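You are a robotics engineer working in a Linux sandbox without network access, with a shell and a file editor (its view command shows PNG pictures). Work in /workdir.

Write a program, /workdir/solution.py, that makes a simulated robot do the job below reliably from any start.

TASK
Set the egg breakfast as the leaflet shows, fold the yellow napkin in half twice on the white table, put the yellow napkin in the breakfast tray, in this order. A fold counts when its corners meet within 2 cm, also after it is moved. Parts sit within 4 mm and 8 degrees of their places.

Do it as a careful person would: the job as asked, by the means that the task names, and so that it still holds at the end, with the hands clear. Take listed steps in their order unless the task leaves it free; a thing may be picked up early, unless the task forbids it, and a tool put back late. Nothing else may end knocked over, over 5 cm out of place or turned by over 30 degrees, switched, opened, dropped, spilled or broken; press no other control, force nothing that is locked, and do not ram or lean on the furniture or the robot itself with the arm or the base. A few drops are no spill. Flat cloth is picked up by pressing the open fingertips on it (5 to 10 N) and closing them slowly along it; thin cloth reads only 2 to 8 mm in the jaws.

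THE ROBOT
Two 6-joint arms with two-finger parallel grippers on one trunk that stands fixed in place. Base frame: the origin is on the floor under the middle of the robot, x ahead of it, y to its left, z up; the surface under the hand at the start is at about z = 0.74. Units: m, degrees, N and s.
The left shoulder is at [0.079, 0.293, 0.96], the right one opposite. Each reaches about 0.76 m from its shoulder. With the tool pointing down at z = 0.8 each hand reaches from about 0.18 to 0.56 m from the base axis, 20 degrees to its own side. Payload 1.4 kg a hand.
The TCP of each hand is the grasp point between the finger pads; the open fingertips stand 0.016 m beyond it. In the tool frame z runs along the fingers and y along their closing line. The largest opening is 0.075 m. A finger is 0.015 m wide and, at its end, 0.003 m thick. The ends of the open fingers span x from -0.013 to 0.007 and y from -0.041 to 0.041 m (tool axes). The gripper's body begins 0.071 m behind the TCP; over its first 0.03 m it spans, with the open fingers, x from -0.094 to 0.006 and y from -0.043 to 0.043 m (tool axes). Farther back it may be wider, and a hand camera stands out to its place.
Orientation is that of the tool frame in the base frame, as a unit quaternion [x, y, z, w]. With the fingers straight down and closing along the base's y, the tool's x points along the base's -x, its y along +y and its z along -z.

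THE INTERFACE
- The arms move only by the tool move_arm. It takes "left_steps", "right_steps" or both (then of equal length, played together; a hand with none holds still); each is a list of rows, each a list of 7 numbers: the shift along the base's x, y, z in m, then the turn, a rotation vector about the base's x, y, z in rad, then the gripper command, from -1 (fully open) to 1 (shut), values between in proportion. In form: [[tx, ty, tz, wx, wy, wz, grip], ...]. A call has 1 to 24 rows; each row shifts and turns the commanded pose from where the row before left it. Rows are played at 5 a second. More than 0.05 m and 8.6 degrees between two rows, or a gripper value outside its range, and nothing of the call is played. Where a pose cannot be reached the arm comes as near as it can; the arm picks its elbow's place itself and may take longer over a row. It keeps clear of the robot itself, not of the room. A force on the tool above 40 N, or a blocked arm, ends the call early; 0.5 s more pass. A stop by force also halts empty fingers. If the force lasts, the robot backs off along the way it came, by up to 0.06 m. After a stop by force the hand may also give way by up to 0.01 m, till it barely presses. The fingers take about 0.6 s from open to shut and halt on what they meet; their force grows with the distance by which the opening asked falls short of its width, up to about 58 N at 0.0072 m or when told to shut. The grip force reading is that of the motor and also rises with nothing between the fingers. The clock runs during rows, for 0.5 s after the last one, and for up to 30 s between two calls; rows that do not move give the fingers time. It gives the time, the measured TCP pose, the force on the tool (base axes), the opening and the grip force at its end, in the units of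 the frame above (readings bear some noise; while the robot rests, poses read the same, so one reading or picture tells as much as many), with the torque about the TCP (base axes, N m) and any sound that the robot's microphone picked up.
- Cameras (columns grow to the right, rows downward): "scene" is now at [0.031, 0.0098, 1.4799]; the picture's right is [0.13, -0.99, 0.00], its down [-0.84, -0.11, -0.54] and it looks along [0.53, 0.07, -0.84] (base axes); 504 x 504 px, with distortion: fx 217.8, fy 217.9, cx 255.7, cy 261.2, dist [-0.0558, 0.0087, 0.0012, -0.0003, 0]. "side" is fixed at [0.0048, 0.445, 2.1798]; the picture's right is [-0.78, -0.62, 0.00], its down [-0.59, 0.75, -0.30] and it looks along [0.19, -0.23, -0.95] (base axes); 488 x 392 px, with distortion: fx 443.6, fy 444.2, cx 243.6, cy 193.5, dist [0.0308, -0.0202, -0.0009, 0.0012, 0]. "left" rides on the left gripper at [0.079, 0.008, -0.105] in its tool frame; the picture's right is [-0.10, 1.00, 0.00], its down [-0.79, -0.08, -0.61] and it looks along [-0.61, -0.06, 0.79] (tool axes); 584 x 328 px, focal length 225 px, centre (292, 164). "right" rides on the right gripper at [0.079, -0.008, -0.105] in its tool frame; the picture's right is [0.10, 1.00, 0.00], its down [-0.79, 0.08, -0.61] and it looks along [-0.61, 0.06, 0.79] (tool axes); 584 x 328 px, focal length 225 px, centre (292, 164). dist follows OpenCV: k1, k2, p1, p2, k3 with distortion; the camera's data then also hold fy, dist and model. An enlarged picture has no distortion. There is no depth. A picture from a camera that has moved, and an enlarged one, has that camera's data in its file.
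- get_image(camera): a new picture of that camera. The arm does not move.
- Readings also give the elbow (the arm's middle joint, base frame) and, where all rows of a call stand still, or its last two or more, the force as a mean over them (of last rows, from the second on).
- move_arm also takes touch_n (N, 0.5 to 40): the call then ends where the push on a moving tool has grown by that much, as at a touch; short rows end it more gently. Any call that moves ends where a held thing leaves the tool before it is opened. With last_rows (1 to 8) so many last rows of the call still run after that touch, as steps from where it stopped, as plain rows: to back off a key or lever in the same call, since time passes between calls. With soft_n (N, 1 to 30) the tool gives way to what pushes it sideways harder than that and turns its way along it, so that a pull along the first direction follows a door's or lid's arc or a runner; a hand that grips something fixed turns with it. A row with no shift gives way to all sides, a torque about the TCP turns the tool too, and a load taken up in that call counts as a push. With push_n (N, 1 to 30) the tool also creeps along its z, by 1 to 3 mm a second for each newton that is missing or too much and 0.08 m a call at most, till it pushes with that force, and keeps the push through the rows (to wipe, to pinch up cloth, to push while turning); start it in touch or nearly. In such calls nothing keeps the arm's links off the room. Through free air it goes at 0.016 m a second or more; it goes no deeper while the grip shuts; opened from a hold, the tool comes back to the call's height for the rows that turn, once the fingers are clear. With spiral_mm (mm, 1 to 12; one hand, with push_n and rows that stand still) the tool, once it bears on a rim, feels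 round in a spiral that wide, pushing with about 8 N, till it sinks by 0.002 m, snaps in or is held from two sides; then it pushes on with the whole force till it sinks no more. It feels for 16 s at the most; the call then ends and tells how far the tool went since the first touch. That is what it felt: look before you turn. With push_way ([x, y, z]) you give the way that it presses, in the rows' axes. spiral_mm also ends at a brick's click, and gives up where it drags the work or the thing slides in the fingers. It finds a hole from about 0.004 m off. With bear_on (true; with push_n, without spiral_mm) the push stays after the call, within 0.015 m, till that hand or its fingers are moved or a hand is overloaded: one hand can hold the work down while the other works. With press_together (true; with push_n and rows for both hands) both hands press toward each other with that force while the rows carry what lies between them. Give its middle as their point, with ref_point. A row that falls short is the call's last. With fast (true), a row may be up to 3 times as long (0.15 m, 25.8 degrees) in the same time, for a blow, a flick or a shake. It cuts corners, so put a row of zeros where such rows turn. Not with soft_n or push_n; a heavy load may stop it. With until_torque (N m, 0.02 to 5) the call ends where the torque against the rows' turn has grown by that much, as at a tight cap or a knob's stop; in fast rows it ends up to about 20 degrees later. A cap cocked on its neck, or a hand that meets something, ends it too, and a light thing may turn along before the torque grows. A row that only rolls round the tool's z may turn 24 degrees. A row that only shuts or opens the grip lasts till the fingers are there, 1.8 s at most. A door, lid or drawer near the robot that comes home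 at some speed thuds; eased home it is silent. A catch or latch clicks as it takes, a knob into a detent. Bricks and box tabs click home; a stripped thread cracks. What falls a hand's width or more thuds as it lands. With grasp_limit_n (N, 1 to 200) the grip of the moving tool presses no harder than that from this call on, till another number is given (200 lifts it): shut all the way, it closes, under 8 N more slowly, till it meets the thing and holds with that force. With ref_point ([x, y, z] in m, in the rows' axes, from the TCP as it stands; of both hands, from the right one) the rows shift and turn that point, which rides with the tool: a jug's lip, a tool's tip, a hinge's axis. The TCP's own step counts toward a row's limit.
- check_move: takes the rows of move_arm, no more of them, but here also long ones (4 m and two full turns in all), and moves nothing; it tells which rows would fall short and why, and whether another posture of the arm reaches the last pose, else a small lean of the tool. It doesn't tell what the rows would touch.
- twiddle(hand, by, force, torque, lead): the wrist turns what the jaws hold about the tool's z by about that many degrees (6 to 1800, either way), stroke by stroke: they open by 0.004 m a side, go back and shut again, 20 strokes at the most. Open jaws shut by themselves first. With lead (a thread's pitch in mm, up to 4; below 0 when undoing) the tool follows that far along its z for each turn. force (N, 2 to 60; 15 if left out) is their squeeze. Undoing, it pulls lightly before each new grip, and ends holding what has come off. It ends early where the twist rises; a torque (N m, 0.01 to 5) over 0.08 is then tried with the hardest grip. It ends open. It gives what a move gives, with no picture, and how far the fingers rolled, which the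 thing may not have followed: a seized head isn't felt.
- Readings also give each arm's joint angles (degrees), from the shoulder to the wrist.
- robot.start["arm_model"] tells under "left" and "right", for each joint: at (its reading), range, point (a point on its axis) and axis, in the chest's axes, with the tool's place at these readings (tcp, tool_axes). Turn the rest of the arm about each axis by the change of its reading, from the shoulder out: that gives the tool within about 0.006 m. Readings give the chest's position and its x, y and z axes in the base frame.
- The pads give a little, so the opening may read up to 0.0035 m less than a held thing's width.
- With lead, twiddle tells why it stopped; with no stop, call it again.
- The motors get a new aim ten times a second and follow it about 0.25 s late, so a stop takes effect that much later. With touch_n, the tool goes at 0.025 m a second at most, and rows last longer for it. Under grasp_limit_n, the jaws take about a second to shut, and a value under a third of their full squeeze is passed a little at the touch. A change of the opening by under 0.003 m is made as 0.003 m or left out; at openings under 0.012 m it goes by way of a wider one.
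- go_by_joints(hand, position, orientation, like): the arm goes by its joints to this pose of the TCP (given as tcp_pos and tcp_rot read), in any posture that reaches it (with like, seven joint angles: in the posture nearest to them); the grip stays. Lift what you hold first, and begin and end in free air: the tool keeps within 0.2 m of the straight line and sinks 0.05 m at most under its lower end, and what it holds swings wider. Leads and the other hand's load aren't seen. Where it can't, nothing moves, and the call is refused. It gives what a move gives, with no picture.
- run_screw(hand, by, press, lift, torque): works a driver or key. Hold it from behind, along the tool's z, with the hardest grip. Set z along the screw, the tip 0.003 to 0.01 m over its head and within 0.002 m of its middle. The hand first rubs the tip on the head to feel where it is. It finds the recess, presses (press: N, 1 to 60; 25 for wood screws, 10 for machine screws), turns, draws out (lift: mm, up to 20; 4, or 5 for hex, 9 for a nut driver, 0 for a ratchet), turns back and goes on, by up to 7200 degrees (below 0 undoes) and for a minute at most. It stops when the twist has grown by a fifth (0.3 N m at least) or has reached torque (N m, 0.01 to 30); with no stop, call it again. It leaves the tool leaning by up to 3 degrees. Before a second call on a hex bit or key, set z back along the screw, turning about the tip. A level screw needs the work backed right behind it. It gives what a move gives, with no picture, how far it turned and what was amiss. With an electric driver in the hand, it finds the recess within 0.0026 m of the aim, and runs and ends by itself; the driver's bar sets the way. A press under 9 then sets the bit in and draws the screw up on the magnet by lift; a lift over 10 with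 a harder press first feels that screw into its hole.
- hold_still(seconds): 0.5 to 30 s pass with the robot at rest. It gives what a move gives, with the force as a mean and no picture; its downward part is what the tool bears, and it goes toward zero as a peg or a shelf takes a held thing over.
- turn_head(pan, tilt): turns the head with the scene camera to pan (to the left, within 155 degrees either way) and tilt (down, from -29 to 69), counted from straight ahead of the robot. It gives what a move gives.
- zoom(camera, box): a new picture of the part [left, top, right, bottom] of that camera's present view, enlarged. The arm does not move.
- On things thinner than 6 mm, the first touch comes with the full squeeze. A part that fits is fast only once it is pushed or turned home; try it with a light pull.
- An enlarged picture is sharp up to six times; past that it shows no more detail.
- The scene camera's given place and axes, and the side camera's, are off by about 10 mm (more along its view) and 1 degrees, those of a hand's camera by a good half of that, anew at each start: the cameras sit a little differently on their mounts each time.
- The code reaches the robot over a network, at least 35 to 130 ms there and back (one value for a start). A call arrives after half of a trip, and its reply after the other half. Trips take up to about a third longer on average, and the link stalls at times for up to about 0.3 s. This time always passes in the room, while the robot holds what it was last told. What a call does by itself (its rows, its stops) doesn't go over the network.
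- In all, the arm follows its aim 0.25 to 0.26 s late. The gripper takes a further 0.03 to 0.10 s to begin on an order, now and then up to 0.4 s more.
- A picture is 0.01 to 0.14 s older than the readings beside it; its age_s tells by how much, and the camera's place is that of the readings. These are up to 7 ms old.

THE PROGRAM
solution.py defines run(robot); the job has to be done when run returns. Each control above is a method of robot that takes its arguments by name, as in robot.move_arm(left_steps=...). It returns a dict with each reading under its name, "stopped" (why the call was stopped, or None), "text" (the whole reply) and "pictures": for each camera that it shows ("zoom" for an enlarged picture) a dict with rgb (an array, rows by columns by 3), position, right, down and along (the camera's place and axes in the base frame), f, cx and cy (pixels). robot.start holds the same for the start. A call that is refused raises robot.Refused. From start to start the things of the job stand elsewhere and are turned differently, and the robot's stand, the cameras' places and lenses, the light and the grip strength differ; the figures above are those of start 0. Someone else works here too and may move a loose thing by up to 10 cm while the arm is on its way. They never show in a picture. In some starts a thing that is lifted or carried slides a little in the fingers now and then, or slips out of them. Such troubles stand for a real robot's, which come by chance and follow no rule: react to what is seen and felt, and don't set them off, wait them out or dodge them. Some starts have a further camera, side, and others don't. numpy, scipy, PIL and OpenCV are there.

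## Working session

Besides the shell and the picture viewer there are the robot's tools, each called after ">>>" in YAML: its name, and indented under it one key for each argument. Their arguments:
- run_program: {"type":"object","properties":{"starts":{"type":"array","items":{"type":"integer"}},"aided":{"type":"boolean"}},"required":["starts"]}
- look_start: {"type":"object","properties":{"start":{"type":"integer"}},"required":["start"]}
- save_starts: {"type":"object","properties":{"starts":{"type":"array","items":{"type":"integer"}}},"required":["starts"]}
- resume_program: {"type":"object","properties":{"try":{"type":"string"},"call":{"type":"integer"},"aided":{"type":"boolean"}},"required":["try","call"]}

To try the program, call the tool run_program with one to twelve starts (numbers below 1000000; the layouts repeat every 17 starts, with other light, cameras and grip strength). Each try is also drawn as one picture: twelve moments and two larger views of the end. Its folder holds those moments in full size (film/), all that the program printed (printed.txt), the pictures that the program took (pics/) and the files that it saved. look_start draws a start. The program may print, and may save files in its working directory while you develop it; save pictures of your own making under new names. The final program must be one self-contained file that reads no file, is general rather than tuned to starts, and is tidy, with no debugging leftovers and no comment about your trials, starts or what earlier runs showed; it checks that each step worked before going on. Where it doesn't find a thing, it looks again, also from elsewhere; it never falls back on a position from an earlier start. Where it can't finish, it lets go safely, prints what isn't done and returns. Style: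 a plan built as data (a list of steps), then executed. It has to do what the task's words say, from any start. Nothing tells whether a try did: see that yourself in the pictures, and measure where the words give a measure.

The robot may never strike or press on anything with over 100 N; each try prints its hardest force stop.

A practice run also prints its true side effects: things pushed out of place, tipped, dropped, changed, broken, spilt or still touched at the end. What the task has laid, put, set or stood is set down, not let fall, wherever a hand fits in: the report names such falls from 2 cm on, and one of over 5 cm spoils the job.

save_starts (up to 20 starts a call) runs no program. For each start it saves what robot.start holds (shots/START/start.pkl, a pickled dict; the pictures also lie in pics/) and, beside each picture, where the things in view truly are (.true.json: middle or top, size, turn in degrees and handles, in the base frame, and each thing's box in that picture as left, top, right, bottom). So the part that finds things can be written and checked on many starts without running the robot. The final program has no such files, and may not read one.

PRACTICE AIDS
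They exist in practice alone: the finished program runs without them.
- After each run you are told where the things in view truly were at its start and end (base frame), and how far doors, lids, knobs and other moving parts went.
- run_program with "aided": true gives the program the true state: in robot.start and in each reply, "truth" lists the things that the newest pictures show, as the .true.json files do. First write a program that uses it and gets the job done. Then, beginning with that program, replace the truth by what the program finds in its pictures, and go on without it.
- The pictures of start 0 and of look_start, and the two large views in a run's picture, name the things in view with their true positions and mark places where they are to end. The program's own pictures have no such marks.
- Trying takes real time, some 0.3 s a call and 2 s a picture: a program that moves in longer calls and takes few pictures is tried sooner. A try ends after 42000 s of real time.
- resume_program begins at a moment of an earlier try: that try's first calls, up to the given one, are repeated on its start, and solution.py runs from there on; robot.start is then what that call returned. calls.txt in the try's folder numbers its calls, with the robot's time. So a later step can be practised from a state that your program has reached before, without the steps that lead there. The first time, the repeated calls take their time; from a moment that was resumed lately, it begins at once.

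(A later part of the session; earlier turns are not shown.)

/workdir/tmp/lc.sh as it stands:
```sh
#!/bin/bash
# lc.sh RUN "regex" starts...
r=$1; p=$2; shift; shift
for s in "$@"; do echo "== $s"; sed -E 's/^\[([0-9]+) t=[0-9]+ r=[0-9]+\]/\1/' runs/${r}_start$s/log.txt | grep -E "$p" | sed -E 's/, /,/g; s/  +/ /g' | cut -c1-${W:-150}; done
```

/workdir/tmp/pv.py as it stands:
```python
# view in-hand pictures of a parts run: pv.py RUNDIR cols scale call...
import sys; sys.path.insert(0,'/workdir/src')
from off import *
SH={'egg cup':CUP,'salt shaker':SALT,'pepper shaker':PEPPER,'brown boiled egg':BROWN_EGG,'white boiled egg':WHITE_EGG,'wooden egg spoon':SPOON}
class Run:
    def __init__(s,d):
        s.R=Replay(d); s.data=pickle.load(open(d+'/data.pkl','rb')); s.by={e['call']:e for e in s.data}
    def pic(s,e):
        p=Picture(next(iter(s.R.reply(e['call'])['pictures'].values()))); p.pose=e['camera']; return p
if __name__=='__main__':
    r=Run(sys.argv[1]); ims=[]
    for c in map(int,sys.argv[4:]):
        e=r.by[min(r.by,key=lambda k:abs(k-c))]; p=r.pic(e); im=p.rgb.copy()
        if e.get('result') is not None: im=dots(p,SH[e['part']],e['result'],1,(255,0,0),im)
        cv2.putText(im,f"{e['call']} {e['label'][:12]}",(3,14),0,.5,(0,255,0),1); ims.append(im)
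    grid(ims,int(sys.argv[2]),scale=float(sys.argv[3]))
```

```bash
cd /workdir && W=190 tmp/lc.sh 039 "." 309 | sed -n 1,200p | grep -vE "^[0-9]+ +sq " | tail -62 | cut -c1-190
```

```text
164 short [0,10] K03 u [3,3] v [8,22] z [0,2] max 14
166 short [0,9] K03 u [3,3] v [8,22] z [0,2] max 14
169 pressed 1 gap 38.1 off -4 z 5 K03 u [3,3] v [8,18] z [0,0] max 10
171 squeezed gap 24.4 K03 u [4,3] v [14,19] z [0,0] max 5
173 short [0,2] K03 u [4,4] v [11,19] z [0,2] max 8
173 TIDIED K03 u [4,4] v [11,19] z [0,2] max 8
175 FOLD 1 [[430,86,0],[407,437,0],[410,436,1],[438,87,2]] 3-0:[8,1,2] 2-1:[3,-1,1] 
176 survey [351,168] 5 [[157,8],[163,12],[-2,-6],[-3,-3]] seen [[430,86,0],[407,437,0],[410,436,1],[438,87,2]] 3-0:[8,1,2] 2-1:[3,-1,1]
183 survey [351,168] 5 [[157,8],[163,12],[-2,-6],[-3,-2]] seen [[430,86,0],[407,437,0],[410,436,1],[438,87,2]] 3-0:[8,1,2] 2-1:[3,-1,1]
187 felt [0. 0. 1.] [0.1 0. 4.5]
189 stroke [463,385] [0,63] did [-2,62] 
190 present 1 [[422,148,0],[406,498,-10],[410,497,-9],[430,148,2]] 3-0:[8,0,2] 2-1:[4,-1,1] L[459,446,61]g0.0
192 jutting 402 over 30 moved [-2,4] true [[422,-318,0],[406,32,-10],[410,31,-9],[430,-318,2]]
197 grip True hold [-28,22,-12] 
198 gripped [[422,149,0],[410,497,21],[413,496,22],[429,149,2]] 3-0:[7,0,2] 2-1:[3,-1,1] L[430,474,12]g1.7
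200 corner moved [-6,-2] err [-4,-2]
200 rehearsed [0. 0. 1.] [ 0.2 -0.4 -5.7]
203 fold again 0 [[427,140,0],[422,197,139],[425,198,136],[436,140,2]] 3-0:[9,0,2] 2-1:[3,1,-3] L[443,206,123]g1.7
205 sight left moved [3,-6] err [-4,-4]
207 fold again 1 [[427,140,0],[428,162,85],[431,164,83],[437,139,2]] [[1,22,85],[4,24,83],[10,-1,2]] max 88 L[448,175,74]g1.7
209 sight left moved [0,-1] err [-4,-5]
211 fold again 2 [[428,140,0],[429,146,49],[431,148,47],[438,138,3]] [[1,6,49],[3,8,47],[10,-2,3]] max 49 L[449,160,40]g1.7
213 sight left moved [-1,1] err [-6,-4]
215 fold again 3 [[428,140,0],[428,142,25],[431,144,23],[437,138,2]] [[0,2,25],[3,4,23],[9,-2,2]] max 25 L[448,156,16]g1.7
219 fold again 4 [[427,139,0],[409,151,0],[419,147,0],[437,139,1]] [[-18,12,0],[-8,8,0],[10,0,1]] max 30 L[432,105,76]g11.8
221 survey [180,165] 99 [[124,185],[-23,157],[0,-10],[153,25]] seen [[427,139,0],[409,151,0],[419,147,0],[437,139,1]] [[-18,12,0],[-8,8,0],[10,0,1]] max 30
221 TIDY left span 28 K0321 u [-3,-3,6,10] v [18,28,11,1] z [0,1,0,0] max 30
227 short [1,0] K0321 u [-2,-3,6,11] v [17,26,9,-2] z [0,1,0,0] max 32
227 TIDIED K0321 u [-2,-3,6,11] v [17,26,9,-2] z [0,1,0,0] max 32
227 SQUARE pinned 14 K0321 u [-2,-3,6,11] v [17,26,9,-2] z [0,1,0,0] max 32
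249 SQUARED K0321 u [2,-10,6,10] v [9,19,0,-10] z [0,1,1,0] max 35
252 FOLD 2 [[418,143,0],[398,150,0],[408,147,1],[428,132,1]] [[-20,7,0],[-10,4,1],[10,-11,1]] max 35 
253 survey [179,163] 99 [[134,175],[-21,153],[-8,-6],[154,26]] seen [[418,143,0],[398,150,0],[408,147,1],[428,132,1]] [[-20,7,0],[-10,4,1],[10,-11,1]] max 35
258 felt [0. 0. 1.] [ 0.2 -0.2 5.2]
261 stroke [442,188] [31,228] did [30,228] 
262 wheel 0 [[432,465,0],[452,483,-6],[443,473,1],[419,461,1]] [[20,18,-6],[11,8,1],[-13,-4,1]] max 40 L[470,418,62]g0.0
264 survey [170,175] -8 [[112,-192],[153,-39],[0,-1],[-36,-155]] seen [[432,465,0],[452,483,-6],[443,473,1],[419,461,1]] [[20,18,-6],[11,8,1],[-13,-4,1]] max 40
269 felt [0. 0. 1.] [ 0. -0. 1.8]
271 stroke [455,402] [0,42] did [1,42] 
272 present 2 [[435,495,-22],[460,509,-33],[447,508,-22],[422,497,-16]] [[25,14,-11],[12,13,0],[-13,2,6]] max 43 L[457,446,63]g0.0
274 jutting 426 over 38 moved [5,3] true [[435,29,-22],[460,43,-33],[447,42,-22],[422,31,-16]]
279 grip True hold [-16,31,-18] 
280 gripped [[439,498,19],[460,527,10],[452,515,21],[426,500,24]] [[21,29,-9],[13,17,2],[-13,2,5]] max 46 L[442,474,18]g2.1
283 put in tray 0 [[501,393,284],[525,423,284],[515,408,289],[489,393,291]] [[24,30,0],[14,15,5],[-12,0,7]] max 47 L[504,372,277]g2.1
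287 put in tray 1 [[539,-153,261],[552,-117,261],[547,-134,266],[527,-156,268]] [[13,36,0],[8,19,5],[-12,-3,7]] max 47 L[545,-173,261]g2.1
291 put in tray 2 [[380,-33,29],[392,3,25],[387,-14,33],[367,-36,34]] [[12,36,-4],[7,19,4],[-13,-3,5]] max 47 L[387,-55,33]g2.1
295 put in tray 3 [[374,-26,6],[394,2,7],[385,-9,7],[361,-31,9]] [[20,28,1],[11,17,1],[-13,-5,3]] max 47 L[357,-33,110]g18.1
295 TIDY right span 28 K0321 u [15,1,28,39] v [-2,1,-17,-27] z [0,3,1,1] max 47
303 short [21,0] K0321 u [14,0,27,38] v [-1,2,-16,-27] z [0,2,2,1] max 47
305 short [22,34] K0321 u [14,0,27,38] v [-1,2,-16,-27] z [0,2,2,1] max 47
310 pressed 0 gap 47.5 off 0 z 13 K0321 u [14,0,27,38] v [-1,2,-16,-27] z [0,0,2,1] max 47
312 squeezed gap 25.3 K0321 u [22,6,27,31] v [0,3,-16,-26] z [0,0,1,2] max 38
314 TROUBLE short the napkin's corner is not where it should be
314 TIDIED K0321 u [19,4,23,30] v [-1,4,-15,-26] z [0,1,2,1] max 39
314 SQUARE free 10 K0321 u [19,4,23,30] v [-1,4,-15,-26] z [0,1,2,1] max 39
316 TROUBLE square the napkin's corner is not where it should be
322 felt [0. 0. 1.] [-0.6 -0.1 -5.4]
325 stroke [372,-10] [3,-19] did [2,-18] 
326 square 2 [[377,-42,6],[385,-16,6],[380,-28,7],[365,-50,7]] [[8,26,0],[3,14,1],[-12,-8,1]] max 39 R[372,-29,60]g0.0
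327 SQUARED K0321 u [16,3,21,27] v [14,21,1,-10] z [0,1,1,0] max 39
330 IN tray [[377,-42,6],[385,-16,6],[380,-28,7],[365,-50,7]] [[8,26,0],[3,14,1],[-12,-8,1]] max 39 
330 bed [[-62,-61,0],[-87,-50,0],[-76,-57,1],[-56,-74,1]]
```

```bash
cd /workdir && for s in 315 314; do W=190 tmp/lc.sh 039 "FOLD|fold again|sight|corner moved|gripped|TIDY|TIDIED|survey|ENDED|Trouble|TROUBLE" $s | tail -24 | cut -c1-190; done; W=190 tmp/lc.sh 039 "." 310 | grep -vE "^[0-9]+ +sq " | tail -40
```

```text
151 TIDY left span 28 K03 u [1,1] v [-6,6] z [0,9] max 15
167 TIDIED K03 u [1,1] v [-5,6] z [0,4] max 12
169 FOLD 1 [[393,24,0],[401,376,0],[405,372,9],[404,24,4]] 3-0:[11,0,4] 2-1:[4,-4,9] 
170 survey [357,175] 2 [[176,0],[169,13],[4,-1],[-5,-2]] seen [[393,24,0],[401,376,0],[405,372,9],[404,24,4]] 3-0:[11,0,4] 2-1:[4,-4,9]
177 survey [357,175] 2 [[175,0],[169,13],[4,-1],[-6,-1]] seen [[392,24,0],[401,376,0],[405,372,9],[404,24,4]] 3-0:[12,0,4] 2-1:[4,-4,9]
191 gripped [[389,91,0],[402,441,19],[405,439,18],[400,91,4]] 3-0:[11,0,4] 2-1:[3,-2,-1] L[423,424,12]g1.7
196 fold again 0 [[392,86,0],[396,145,134],[399,148,128],[405,85,4]] [[4,59,134],[7,62,128],[13,-1,4]] max 146 L[420,153,121]g1.7
198 sight left moved [-3,0] err [1,-2]
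200 fold again 1 [[392,86,0],[395,116,82],[397,120,77],[406,85,4]] [[3,30,82],[5,34,77],[14,-1,4]] max 87 L[418,128,72]g1.7
202 sight left moved [1,-1] err [2,-2]
204 fold again 2 [[392,85,0],[396,101,46],[399,106,42],[407,84,4]] [[4,16,46],[7,21,42],[15,-1,4]] max 49 L[420,113,39]g1.7
206 sight left moved [1,0] err [3,-2]
208 fold again 3 [[395,83,0],[400,96,26],[403,100,21],[412,82,9]] [[5,13,26],[8,17,21],[17,-1,9]] max 29 L[424,106,18]g1.7
212 fold again 4 [[395,83,0],[387,94,2],[395,93,1],[411,81,5]] [[-8,11,2],[0,10,1],[16,-2,5]] max 27 L[405,58,75]g11.7
215 survey [180,166] 91 [[160,171],[4,164],[-1,0],[163,15]] seen [[395,83,0],[387,94,2],[395,93,1],[411,81,5]] [[-8,11,2],[0,10,1],[16,-2,5]] max 27
215 TIDY left span 28 K0321 u [0,-2,10,11] v [1,17,1,-7] z [0,5,1,2] max 27
222 TIDIED K0321 u [0,-2,10,12] v [1,18,-1,-14] z [0,1,0,0] max 35
244 FOLD 2 [[387,93,0],[372,103,0],[383,101,0],[403,85,1]] [[-15,10,0],[-4,8,0],[16,-8,1]] max 36 
245 survey [185,161] 87 [[165,165],[17,162],[3,-5],[163,9]] seen [[387,93,0],[372,103,0],[383,101,0],[403,85,1]] [[-15,10,0],[-4,8,0],[16,-8,1]] max 36
257 survey [191,166] -9 [[136,-189],[166,-31],[3,6],[-21,-163]] seen [[436,411,0],[452,423,-6],[445,414,0],[425,398,1]] [[16,12,-6],[9,3,0],[-11,-13,1]] max 37
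273 gripped [[443,439,16],[458,460,18],[453,444,15],[432,428,17]] [[15,21,2],[10,5,-1],[-11,-11,1]] max 41 L[456,422,16]g2.0
288 TIDY right span 28 K0321 u [-2,-8,7,8] v [1,19,-2,-16] z [0,1,0,2] max 39
296 TIDIED K0321 u [-4,-10,5,7] v [2,22,-1,-17] z [0,1,0,0] max 42
307 TROUBLE square the napkin's corner is out of reach
138 TIDIED K03 u [2,0] v [-3,-1] z [0,3] max 4
159 FOLD 1 [[388,124,0],[447,451,0],[447,459,4],[389,123,0]] 3-0:[1,-1,0] 2-1:[0,8,4] 
160 survey [342,167] -10 [[171,-33],[164,-20],[5,-1],[1,1]] seen [[388,124,0],[447,451,0],[447,459,4],[389,123,0]] 3-0:[1,-1,0] 2-1:[0,8,4]
167 survey [342,167] -10 [[171,-32],[165,-20],[5,-1],[1,1]] seen [[388,124,0],[447,451,0],[447,459,4],[389,123,0]] 3-0:[1,-1,0] 2-1:[0,8,4]
183 gripped [[391,209,0],[448,537,23],[447,544,28],[391,210,1]] 3-0:[0,1,1] 2-1:[-1,7,5] L[481,525,13]g1.8
188 fold again 0 [[397,185,0],[396,257,128],[390,254,131],[400,183,0]] [[-1,72,128],[-7,69,131],[3,-2,0]] max 149 L[432,255,120]g1.8
190 sight left moved [2,-18] err [0,0]
192 fold again 1 [[398,179,0],[393,211,78],[388,208,80],[402,175,0]] [[-5,32,78],[-10,29,80],[4,-4,0]] max 88 L[430,212,74]g1.8
194 sight left moved [0,-8] err [-1,-1]
196 fold again 2 [[400,168,0],[393,191,44],[387,188,46],[404,165,0]] [[-7,23,44],[-13,20,46],[4,-3,0]] max 54 L[430,191,41]g1.8
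198 sight left moved [1,-10] err [-2,-1]
200 fold again 3 [[410,144,0],[399,219,127],[394,214,131],[414,141,0]] [[-11,75,127],[-16,70,131],[4,-3,0]] max 151 L[436,217,119]g1.8
202 sight left moved [9,-19] err [-2,-1]
204 fold again 4 [[418,131,0],[405,170,77],[400,167,80],[423,128,0]] [[-13,39,77],[-18,36,80],[5,-3,0]] max 92 L[442,171,74]g1.8
206 sight left moved [7,-13] err [-3,-1]
208 fold again 5 [[429,114,0],[411,144,43],[405,140,45],[434,111,0]] [[-18,30,43],[-24,26,45],[5,-3,0]] max 61 L[448,145,40]g1.8
210 sight left moved [10,-16] err [-3,0]
212 fold again 6 [[438,96,0],[427,120,27],[423,117,34],[441,95,0]] [[-11,24,27],[-15,21,34],[3,-1,0]] max 44 L[463,116,20]g1.8
216 fold again 7 [[438,96,0],[424,104,23],[426,96,26],[441,95,0]] [[-14,8,23],[-12,0,26],[3,-1,0]] max 30 L[412,115,78]g11.5
218 survey [170,164] 110 [[101,199],[-37,143],[-4,-3],[164,46]] seen [[438,96,0],[424,104,23],[426,96,26],[441,95,0]] [[-14,8,23],[-12,0,26],[3,-1,0]] max 30
218 TIDY left span 28 K0321 u [4,3,2,9] v [3,6,-9,-12] z [0,0,26,23] max 30
224 TROUBLE draw the napkin's corner is out of reach
224 TIDIED K0321 u [3,4,2,3] v [-1,2,-23,-24] z [0,1,8,8] max 27
248 ENDED the left arm cannot reach there
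105 sight left moved [-9,2] err [-1,-3]
106 sight right moved [4,3] err [2,0]
108 fold 0 [[418,104,0],[390,460,0],[419,458,52],[444,102,44]] 3-0:[26,-2,44] 2-1:[29,-2,52] L[437,439,41]g1.4 R[463,130,45]g1.4
111 sight left moved [-1,0] err [-2,-3]
112 sight right moved [1,1] err [3,0]
114 fold 1 [[419,103,0],[388,460,0],[403,457,22],[437,102,22]] 3-0:[18,-1,22] 2-1:[15,-3,22] L[422,439,12]g1.4 R[450,131,16]g1.4
119 release 0 [[410,106,0],[388,460,0],[403,457,22],[415,110,5]] 3-0:[5,4,5] 2-1:[15,-3,22] L[422,439,12]g1.4 R[403,130,76]g17.6
122 release 1 [[410,106,0],[389,463,0],[396,456,3],[415,110,5]] 3-0:[5,4,5] 2-1:[7,-7,3] L[390,477,82]g17.6 R[402,130,76]g17.6
125 survey [358,178] 3 [[171,1],[182,14],[1,3],[1,-5]] seen [[410,106,0],[389,463,0],[396,456,3],[415,110,5]] 3-0:[5,4,5] 2-1:[7,-7,3]
125 TIDY left span 28 K12 u [-8,-2] v [-4,3] z [0,3] max 10
131 short [16,1] K12 u [-8,-2] v [-4,3] z [0,3] max 10
133 short [17,0] K12 u [-8,-2] v [-4,3] z [0,3] max 10
138 pressed 0 gap 44.3 off 0 z 5 K12 u [-8,-2] v [-3,3] z [0,1] max 9
140 squeezed gap 23.4 K12 u [-1,5] v [-3,4] z [0,1] max 10
142 short [10,0] K12 u [-3,4] v [-2,3] z [0,2] max 10
144 short [10,0] K12 u [-3,4] v [-2,3] z [0,2] max 10
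149 pressed 0 gap 38.5 off 1 z 5 K12 u [-3,4] v [-2,4] z [0,0] max 10
151 squeezed gap 23.4 K12 u [4,10] v [-2,5] z [0,0] max 9
153 short [7,0] K12 u [1,8] v [-2,5] z [0,1] max 10
155 short [7,0] K12 u [1,8] v [-2,5] z [0,1] max 10
159 pressed 0 gap 35.3 off -1 z 5 K12 u [1,8] v [-1,5] z [0,1] max 9
161 squeezed gap 24.5 K12 u [5,11] v [-1,5] z [0,1] max 9
163 short [6,0] K12 u [3,9] v [-1,5] z [0,1] max 9
165 short [8,0] K12 u [3,9] v [-1,5] z [0,1] max 9
168 pressed 0 gap 34.2 off -2 z 4 K12 u [3,9] v [-1,5] z [0,0] max 9
170 squeezed gap 23.4 K12 u [7,13] v [-1,5] z [0,1] max 9
171 TIDIED K12 u [5,11] v [-1,4] z [0,1] max 8
171 SQUARE free 10 K12 u [5,11] v [-1,4] z [0,1] max 8
178 felt [0. 0. 1.] [ 0.1 0. -3. ]
181 stroke [389,450] [19,1] did [3,-1] 
182 square 0 [[410,107,0],[402,460,0],[409,456,1],[415,111,4]] 3-0:[5,4,4] 2-1:[7,-4,1] L[390,449,57]g0.0
190 TROUBLE stroke the table is not to be felt
190 TROUBLE square the table is not to be felt
190 SQUARED K12 u [5,11] v [-1,4] z [0,1] max 8
190 TIDY left span 28 K03 u [6,9] v [-1,4] z [0,4] max 8
196 short [0,5] K03 u [-8,-6] v [-12,-6] z [0,5] max 8
196 TIDIED K03 u [-8,-6] v [-12,-6] z [0,5] max 8
198 FOLD 1 [[399,93,0],[429,366,0],[443,308,1],[405,95,5]] 3-0:[6,2,5] 2-1:[14,-58,1] 
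199 survey [307,159] 0 [[167,-38],[155,29],[9,-3],[1,-4]] seen [[399,93,0],[429,366,0],[443,308,1],[405,95,5]] 3-0:[6,2,5] 2-1:[14,-58,1]
199 ENDED the fold has not come out square
```

```bash
cd /workdir && cat src/x_spy.py | head -120; cat tmp/cz.py
```

```text
import sys, itertools
VIEWS=[(0,10,0,.42),(35,10,-15,.38),(-30,25,10,.34)]
def corners(robot): return np.array(robot.truth['yellow napkin'][0]['own_corners'])
def I(v): return np.round(np.asarray(v)*1000).astype(int).tolist()
def offs(K):
    if max(norm(K[0]-K[i]) for i in (1,2,3))<.15: return f'{I(K[1:]-K[0])} max {max(I([norm(a-b) for a,b in itertools.combinations(K,2)]))}'
    return ' '.join(f'{i}-{j}:{I(K[i]-K[j])}' for i,j in ((3,0),(2,1)) if norm(K[i]-K[j])<.12)
def virtual(c):
    for (x,r),sh in zip(TRAY.RINGS,(CUP,SALT,PEPPER,CUP)):
        T=c.belief.tray@pose([x,TRAY.RING_Y,TRAY.FLOOR]); c.things.append(Thing(sh,T))
        if sh is CUP: c.things.append(Thing(BROWN_EGG,shifted(T,.019*Z)))
def watch(robot,c,F,hands=True):
    L,R=arms=c.body.arms; H=F.hands; robot.cloth=[]; look=c.belief.look; count={}
    if getattr(robot.__dict__.get('data'),'append',None) is None: robot.data=[]
    def keep(*k):
        p=look(*k)
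        robot.data.append(dict(call=len(robot.log)-1,camera=p.pose,arms=[a.pose for a in arms],gaps=[a.gap for a in arms],K=corners(robot),x=c.belief.x.copy(),left=c.left)); return p
    c.belief.look=keep
    def state(): return ' '.join(f'{a.side[0].upper()}{I(fingertips(a.pose)-TABLE*Z)}g{mm(a.gap)}' for a in arms if abs(a.pose[1,3])<.62 and a.pose[0,3]>.24)
    def shots(label,eyes=()):
        y=c.belief.tray[1,3]; c.belief.look(None,box(.2,.7,y+.08,y+.6) if 'tray' not in label or label[-1] in '01' else box(.25,.7,y-.2,y+.25)); K=corners(robot)
        robot.say('   ',label,I(K-TABLE*Z),offs(K),state())
        for a in eyes: c.belief.look(a)
    def caller(depth=2):
        f=sys._getframe(depth)
        while f.f_code.co_name in ('draw','h','drag','haul','<lambda>'): f=f.f_back
        n=f.f_code.co_name.replace('_',' '); count[n]=count.get(n,-1)+1; return f'{n} {count[n]}'
    def after(obj,name,fn):
        f=getattr(obj,name)
        def h(*a,**k):
            who=caller()  if name in ('glide','stroke') else None
            try: r=f(*a,**k)
            except Trouble as e: robot.say('TROUBLE',name,e); raise
            fn(who,r,*a,**k); return r
        setattr(obj,name,h)
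    post=H.posture; whys=[]
    def posture(arm,point,wish,*a,**k):
        T=post(arm,point,wish,*a,**k); J=H.crowding(arm,T,**{n:v for n,v in k.items() if n in ('opening','others','room')})
        whys.append(f"{arm.side[0]}{(rotvec(wish.T@T[:3,:3])/DEG).round().astype(int).tolist()}".replace(' ','')+(f'J{J:.0f}' if J>1.5 else '')); return T
    H.posture=posture
    def flush():
        odd=[w for w in whys if 'J' in w]; del whys[:]; return ' '.join(odd)
    def glided(who,r,keys,*a,**k):
        odd=flush()
        if odd: robot.say('      keys',odd)
        shots(who,list(keys[0]) if hands and k.get('rest') else ())
    after(H,'glide',glided)
    def stroked(who,r,arm,keys,*a): robot.say('stroke',I(fingertips(keys[0])[:2]),I((fingertips(keys[-1])-fingertips(keys[0]))[:2]),'did',I(r[:2]),flush()); shots(who)
    after(H,'stroke',stroked)
    feel=c.belief.feel
    def felt(arm,spot,n,o,q=None):
        at=lambda:fingertips(arm.true(arm.q if q is None else q,arm.errors)); p=at(); feel(arm,spot,n,o,q); robot.say('felt' if q is None else 'rehearsed',n,mm(at()-p))
    c.belief.feel=felt
    def near(P): K=corners(robot); return I((P-K[np.linalg.norm(K-P,axis=1).argmin()])[:2])
    after(F,'survey',lambda who,r,*a:robot.say('survey',I(np.linalg.norm(sides(r[1]),axis=1)),round(heading(sides(r[1])[1])/DEG),[near(P) for P in r[1]],'   seen',I(corners(robot)-TABLE*Z),offs(corners(robot))))
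    after(F,'corner',lambda who,r,arm,n,*a:robot.say('sight '+arm.side if arm else 'corner','HIDDEN' if r is n else '','moved',I((r-n)[:2]),'err',near(r)))
    after(F,'jutting',lambda who,r,n,*a:robot.say('jutting',I(r[0]),'over',I(r[1]-c.left),'moved',I((r-n)[:2]),'true',I(corners(robot)-[0,c.left,TABLE])))
    after(F,'grip',lambda who,r,P,*a:(robot.say('grip',r,'hold',I(P-fingertips(L.pose)),flush()),shots('gripped',[L])))
    after(F,'straddle',lambda who,r,*a:(robot.say('straddle',I(r),I((corners(robot)[3]-fingertips(R.pose))@R.pose[:3,:3]),flush()),shots('both',[R])))
    after(F,'find_edges',lambda who,r:robot.say('edges',I(c.near-robot.truth['white table'][0]['top'][0]+.35),I(c.left-robot.truth['white table'][0]['top'][1]-.708),flush()))
    for n in ('present','take','bring','free','turn_packet'): after(F,n,lambda *a:None)
    see=Drape.see0=getattr(Drape,'see0',Drape.see_inset)
    def see_inset(s,arm): see(s,arm); robot.say('insets',I(list(s.insets.values())),'tail',I(s.tails[L]),'skew',round(s.skew))
    Drape.see_inset=see_inset
    hem=Drape.hem0=getattr(Drape,'hem0',Drape.see_hem)
    def see_hem(s): hem(s); robot.say('hem err',*map(near,s.corners.values()))
    Drape.see_hem=see_hem
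    mv=c.body.move
    def move(paths,*a,**k):
        r=mv(paths,*a,**k)
        for arm,p in paths.items():
            e=arm.pose[:3,3]-p[-1][:3,3]
            if norm(e)>12*MM and 'pushes' not in k and sys._getframe(1).f_code.co_name not in ('travel','stroke'): robot.say('  off',sys._getframe(1).f_code.co_name,arm.side,I(e))
        return r
    c.body.move=move; return shots
def start_cloth(robot):
    c=Cell(robot); F=Folder(c); L,R=c.body.arms; c.park(L,R); c.find_tray(); shots=watch(robot,c,F)
    for a in (R,L): robot.say('calib',c.calibrate(a))
    return c,F,shots
def cloth(robot,c,F,shots):
    F.free(); virtual(c); F.find_edges(); F.fold_once(); c.park(*c.body.arms); shots('FOLD 1'); F.fold_again(); c.park(*c.body.arms); shots('FOLD 2'); F.put_in_tray()
    try: F.check_tray()
    finally: shots('IN tray'); robot.say('bed',I(apply(inv(c.belief.tray),corners(robot))-TRAY.BED))
# crops of the head zoom around the packet: cz.py label size run:start ...
import sys,re; sys.path.insert(0,'tmp'); sys.path.insert(0,'src')
from pv import *
ims=[]; labels=sys.argv[1].split(','); size=float(sys.argv[2])
for a in sys.argv[4:]:
    run,s=a.split(':'); d=f'runs/{run}_start{s}'; r=Run(d); L=open(d+'/log.txt').read().split('\n')
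    for lab in labels:
        k=[int(l[1:].split()[0]) for l in L if re.search(r'\] +'+lab+r' \[\[',l)][0]; e=r.by[k]; p=r.pic(e); K=e['K']; c=K[0]+[.07,.085,0] if lab!='FOLD 1' else K[0]+[.07,.17,0]
        n=330; w=n*(1.7 if lab=='FOLD 1' else 1); u,v=np.meshgrid(np.arange(int(w)),np.arange(n)); P=np.c_[(c[0]+(n/2-v)*size/n).ravel(),(c[1]+(w/2-u)*size/n).ravel(),np.full(u.size,TABLE+.004)]
        q=p.project(P).reshape(n,-1,2).astype(np.float32); im=cv2.remap(p.rgb,q[...,0],q[...,1],cv2.INTER_CUBIC); im=np.clip((im.astype(float)-40)*200/np.percentile(im,90),0,255).astype(np.uint8).copy()
        for i,Q in enumerate(K):
            Q=p.onto(p.project(Q),TABLE+.004); x,y=int(w/2-(Q[1]-c[1])*n/size),int(n/2-(Q[0]-c[0])*n/size); cv2.circle(im,(x,y),2,[(255,0,0),(0,160,0),(0,0,255),(0,0,0)][i],-1)
        cv2.putText(im,s,(2,12),0,.45,(255,0,0),1); ims.append(im)
cols=int(sys.argv[3]); rows=[np.hstack(ims[i:i+cols]) for i in range(0,len(ims),cols)]; W=max(r.shape[1] for r in rows)
cv2.imwrite('tmp/m.png',np.vstack([np.pad(r,((0,0),(0,W-r.shape[1]),(0,0))) for r in rows])[...,::-1])
```

```bash
cd /workdir && python3 tmp/cz.py "FOLD 2" .25 4 039:309 039:315 039:304 039:305 039:306 039:307 039:308 039:311 039:312 039:313
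```

```text
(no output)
```

View /workdir/tmp/m.png

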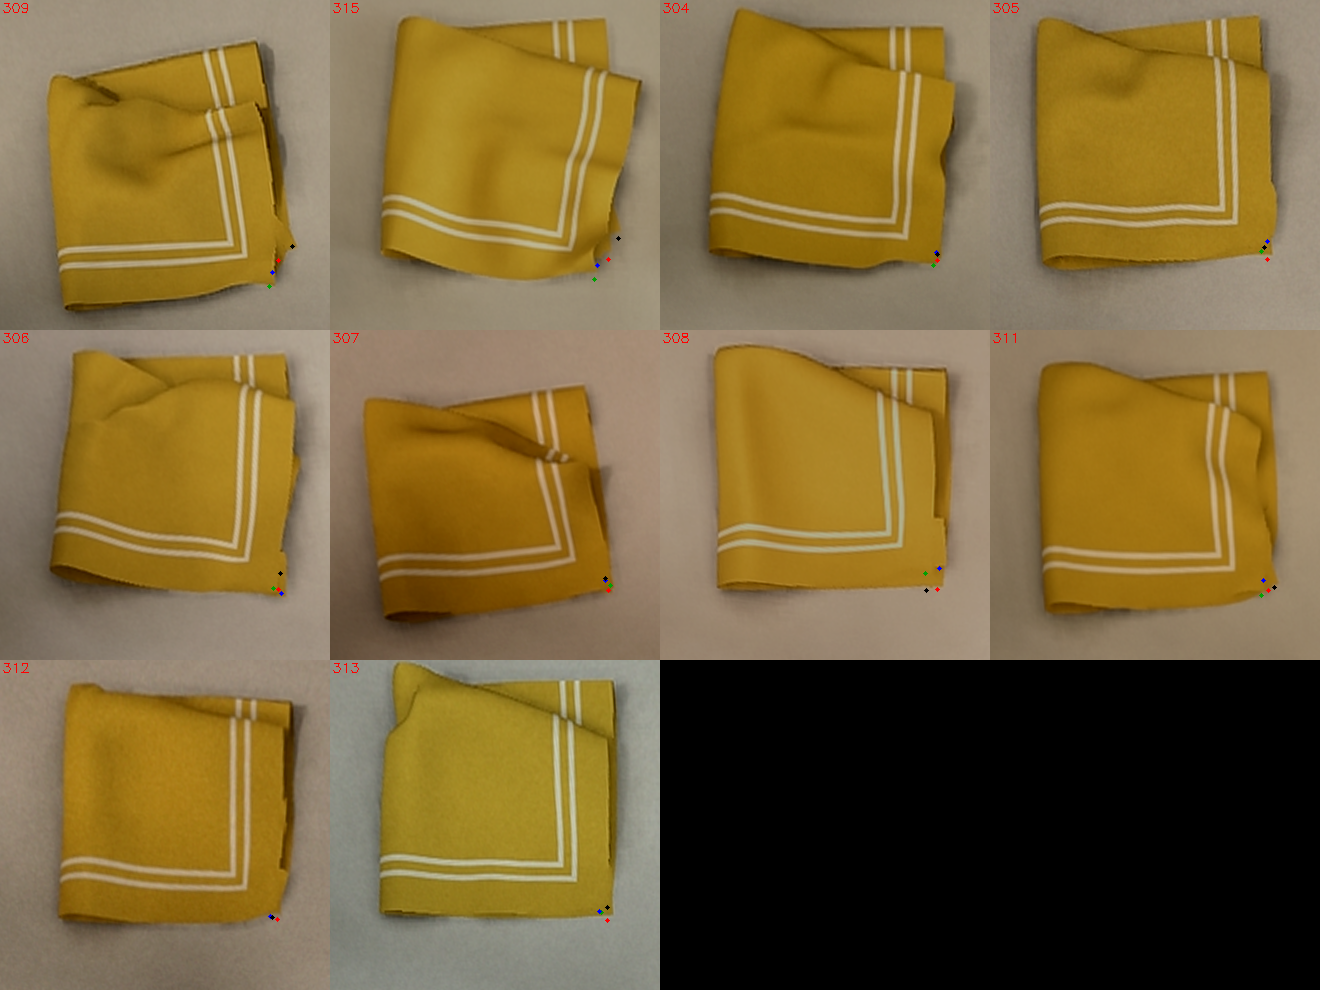

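```bash
cd /workdir && cat tmp/k18.py; for r in 036 037 038 039; do python3 tmp/k18.py $r; done
```

```text
# fold 2: (ahead, left, z) relative to K0
import sys,re,json,glob,numpy as np
f=lambda v:','.join('%d'%round(x) for x in np.ravel(v)).ljust(11); A=[]
for run in sys.argv[1:]:
  for d in sorted(glob.glob(f'runs/{run}_start*')):
    L=open(d+'/log.txt').read().split('\n'); s=d.split('start')[1]; S={}
    for l in L:
        m=re.search(r'^\[(\d+).*\] +(fold again \d|FOLD \d|IN tray) (\[\[.*?\]\])',l)
        if m: S[m.group(2)]=(np.array(json.loads(m.group(3))),{a:np.array(json.loads(r.group(1))) for a in 'LR' for r in [re.search(a+r'(\[.*?\])g',l)] if r})
    if 'FOLD 2' not in S: continue
    ks=[k for k in S if k.startswith('fold again')]; K=S['FOLD 1'][0]; left=(K[1]-K[0])*[1,1,0]; left=left/np.linalg.norm(left); B=np.c_[np.cross(left,[0,0,1]),left,[0,0,1]]
    (Kh,H),Kr,Kt=S[ks[-2]],S[ks[-1]][0],S['FOLD 2'][0]; out=(S[ks[-1]][1].get('L',H['L'])-H['L'])@B
    mx=lambda K:int(round(max(np.linalg.norm(a-b) for a in K for b in K)))
    row=[(K[3]-K[0])@B,(K[2]-K[1])@B,(H['L']-Kh[0])@B,(Kh[1]-Kh[0])@B,(Kh[2]-Kh[0])@B,(Kr[1]-Kh[1])@B,(Kr[2]-Kh[2])@B,(Kr[1]-Kr[0])@B,(Kr[2]-Kr[0])@B]; A.append(row)
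    print(s,*map(f,row[:5]),f(out[:2]),'|',f(row[5][:2]),f(row[6][:2]),'|',f(row[7]),f(row[8]),mx(Kr),mx(Kt),mx(S['IN tray'][0]) if 'IN tray' in S else '')
A=np.array(A); np.set_printoptions(precision=0,suppress=True,linewidth=200); print('mean',*A.mean(0)); print('sd  ',*A.std(0))
273 11,-5,1     10,0,0      28,16,14    13,4,22     23,5,20     -18,-48     | 1,-2        2,-7        | 14,2,5      26,-2,2     26 26 24
275 7,5,1       8,-6,1      33,8,16     9,3,23      15,9,17     -16,-50     | -4,-5       1,-10       | 5,-2,4      16,-1,2     16 16 12
276 -5,2,0      -2,-3,0     23,18,15    0,9,22      0,10,19     -16,-48     | 1,-5        2,-8        | 2,6,1       3,4,1       7 8 18
277 4,-3,4      6,2,0       30,10,17    3,3,23      7,3,21      -17,-48     | 5,-9        5,-11       | 7,-5,5      12,-7,2     14 14 9
278 7,4,1       7,-6,1      25,27,16    1,15,27     9,22,20     -18,-49     | 1,-5        3,-7        | 2,10,14     12,15,6     20 15 20
279 2,6,3       9,-2,1      29,15,14    4,3,25      12,7,21     -17,-49     | 0,-6        -4,-6       | 4,-2,1      8,2,1       8 7 9
281 3,5,1       16,8,4      25,11,16    5,5,21      21,-1,25    -19,-49     | -1,2        3,-8        | 5,7,10      25,-9,7     28 27 33
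282 4,4,2       11,-4,7     22,20,15    -5,10,24    3,14,20     -18,-47     | -4,-2       0,-8        | -9,8,2      3,6,4       17 18 18
283 -6,0,0      -5,-7,6     22,25,18    -3,11,27    -8,8,12     -18,-51     | 0,-4        1,-2        | -4,7,13     -7,6,0      16 10 13
285 67,0,0      -24,-18,0   23,19,15    17,7,25     -5,28,17    -15,-51     | -6,-5       -3,-5       | 15,2,17     -4,23,16    80 89 99
286 -5,-9,15    6,-2,3      4,-6,16     -9,-4,20    -5,-8,21    -24,-46     | 1,-4        3,-8        | -9,-8,7     -2,-16,6    17 18 16
mean [8. 1. 3.] [ 4. -3.  2.] [24. 15. 16.] [ 3.  6. 24.] [ 7.  9. 19.] [ -1.  -4. -16.] [  1.  -7. -15.] [3. 2. 7.] [8. 2. 4.]
sd   [19.  4.  4.] [10.  6.  2.] [7. 9. 1.] [8. 5. 2.] [10.  9.  3.] [3. 3. 5.] [3. 2. 5.] [8. 6. 5.] [11. 10.  4.]
287 -7,5,0      -4,-4,1     33,13,16    4,1,24      0,6,20      -22,-45     | 2,-5        4,-11       | 6,-4,3      4,-5,2      8 8 6
288 -8,6,3      1,0,1       23,15,16    -3,3,21     -4,7,19     -20,-45     | 0,1         4,-6        | -3,3,14     0,0,13      15 10 14
289 7,0,2       -7,-10,4    29,24,17    5,8,29      -3,17,20    -17,-49     | 0,-6        2,-9        | 5,2,4       -2,8,1      14 14 12
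290 -3,1,0      -14,0,2     22,23,16    -2,10,25    -21,4,27    -22,-45     | -14,8       5,-13       | -17,18,5    -16,-10,0   29 29 32
291 -1,7,0      -8,-6,2     23,9,17     -2,2,23     -11,1,9     -19,-48     | -4,2        1,-2        | -6,4,8      -10,-1,0    11 12 13
293 -13,5,0     -11,-6,6    15,20,18    -7,8,26     -19,14,21   -20,-52     | -5,-3       3,-10       | -13,5,13    -16,3,13    21 14 12
295 1,-2,0      4,-5,1      25,12,16    2,2,25      6,6,20      -19,-47     | -4,-2       1,-6        | -3,0,2      6,0,4       11 10 10
297 -4,15,0     4,1,2       30,19,15    4,3,28      3,4,24      -22,-44     | 1,-2        4,-9        | 5,1,4       7,-5,0      24 24 19
299 -11,7,10    -1,-5,0     28,14,16    -3,7,22     -6,16,16    -21,-48     | -21,2       -4,-7       | -23,8,17    -9,8,17     30 27 29
301 5,1,3       0,-3,1      29,15,16    4,3,28      3,8,23      -19,-50     | -4,-2       5,-11       | 0,1,11      8,-3,3      14 12 10
302 13,2,0      -6,-9,0     26,17,15    7,10,24     2,18,17     -20,-48     | 2,-4        3,-9        | 9,7,8       4,10,7      22 14 20
303 -14,6,17    -6,-3,7     14,26,20    -15,23,22   -21,25,18   -19,-53     | -1,-6       3,-14       | -15,22,17   -17,15,7    31 24 22
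mean [-3.  4.  3.] [-4. -4.  2.] [25. 17. 16.] [-0.  7. 25.] [-6. 10. 20.] [ -4.  -1. -16.] [  3.  -9. -14.] [-5.  6.  9.] [-3.  2.  6.]
sd   [8. 4. 5.] [5. 3. 2.] [6. 5. 1.] [6. 6. 2.] [9. 7. 4.] [7. 4. 7.] [2. 3. 8.] [10.  7.  5.] [9. 7. 6.]
304 4,3,4       8,-1,1      27,13,15    2,3,22      8,6,19      -18,-50     | -5,-2       -3,-6       | -3,1,2      5,0,1       8 10 13
305 8,5,2       5,-1,1      31,15,14    10,5,20     12,8,17     -18,-43     | -5,-3       1,-10       | 6,4,2       14,0,3      14 13 14
306 7,5,5       -4,0,1      26,12,19    1,3,28      -4,3,27     -17,-48     | -1,-5       1,-10       | -1,-2,4     -3,-7,4     17 15 14
307 5,5,1       1,-11,1     30,20,15    5,6,26      3,15,19     -17,-54     | 3,-7        4,-11       | 7,-1,1      6,4,1       9 8 14
308 -1,8,1      5,5,0       30,14,15    10,8,19     12,6,19     -18,-48     | 3,-1        5,-9        | 12,7,3      15,-3,3     20 19 10
309 8,0,2       3,-1,1      21,15,16    0,2,25      3,4,23      -19,-50     | -18,10      -12,4       | -17,13,0    -7,9,0      30 35 39
311 2,-3,2      4,-4,2      24,16,15    6,4,26      7,11,20     -20,-48     | -7,0        1,-7        | -1,4,4      8,4,5       10 12 16
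312 -4,7,0      4,2,3       27,10,17    1,6,21      6,5,21      -21,-46     | -1,-4       0,-8        | 3,0,6       9,-4,0      18 6 12
313 10,0,0      3,-3,2      28,17,16    1,7,24      3,11,20     -19,-46     | 3,-3        2,-6        | 5,4,1       6,5,1       9 9 11
315 11,0,4      4,-4,9      28,24,18    5,13,26     8,17,21     -18,-48     | -13,-2      -8,-7       | -8,11,2     0,10,1      27 36 44
mean [5. 3. 2.] [ 3. -2.  2.] [27. 15. 16.] [ 4.  6. 24.] [ 6.  9. 21.] [ -4.  -2. -21.] [ -1.  -7. -19.] [0. 4. 2.] [5. 2. 2.]
sd   [5. 3. 2.] [3. 4. 2.] [3. 4. 1.] [4. 3. 3.] [4. 4. 3.] [7. 4. 4.] [5. 4. 3.] [8. 5. 2.] [7. 5. 2.]/workdir/tmp/k18.py:16: RuntimeWarning: Mean of empty slice.
  A=np.array(A); np.set_printoptions(precision=0,suppress=True,linewidth=200); print('mean',*A.mean(0)); print('sd  ',*A.std(0))
numpy/_core/_methods.py:144: RuntimeWarning: invalid value encountered in scalar divide
  ret = ret.dtype.type(ret / rcount)
Traceback (most recent call last):
  File "/workdir/tmp/k18.py", line 16, in <module>
    A=np.array(A); np.set_printoptions(precision=0,suppress=True,linewidth=200); print('mean',*A.mean(0)); print('sd  ',*A.std(0))
                                                                                 ~~~~~^^^^^^^^^^^^^^^^^^^
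TypeError: Value after * must be an iterable, not numpy.float64
```

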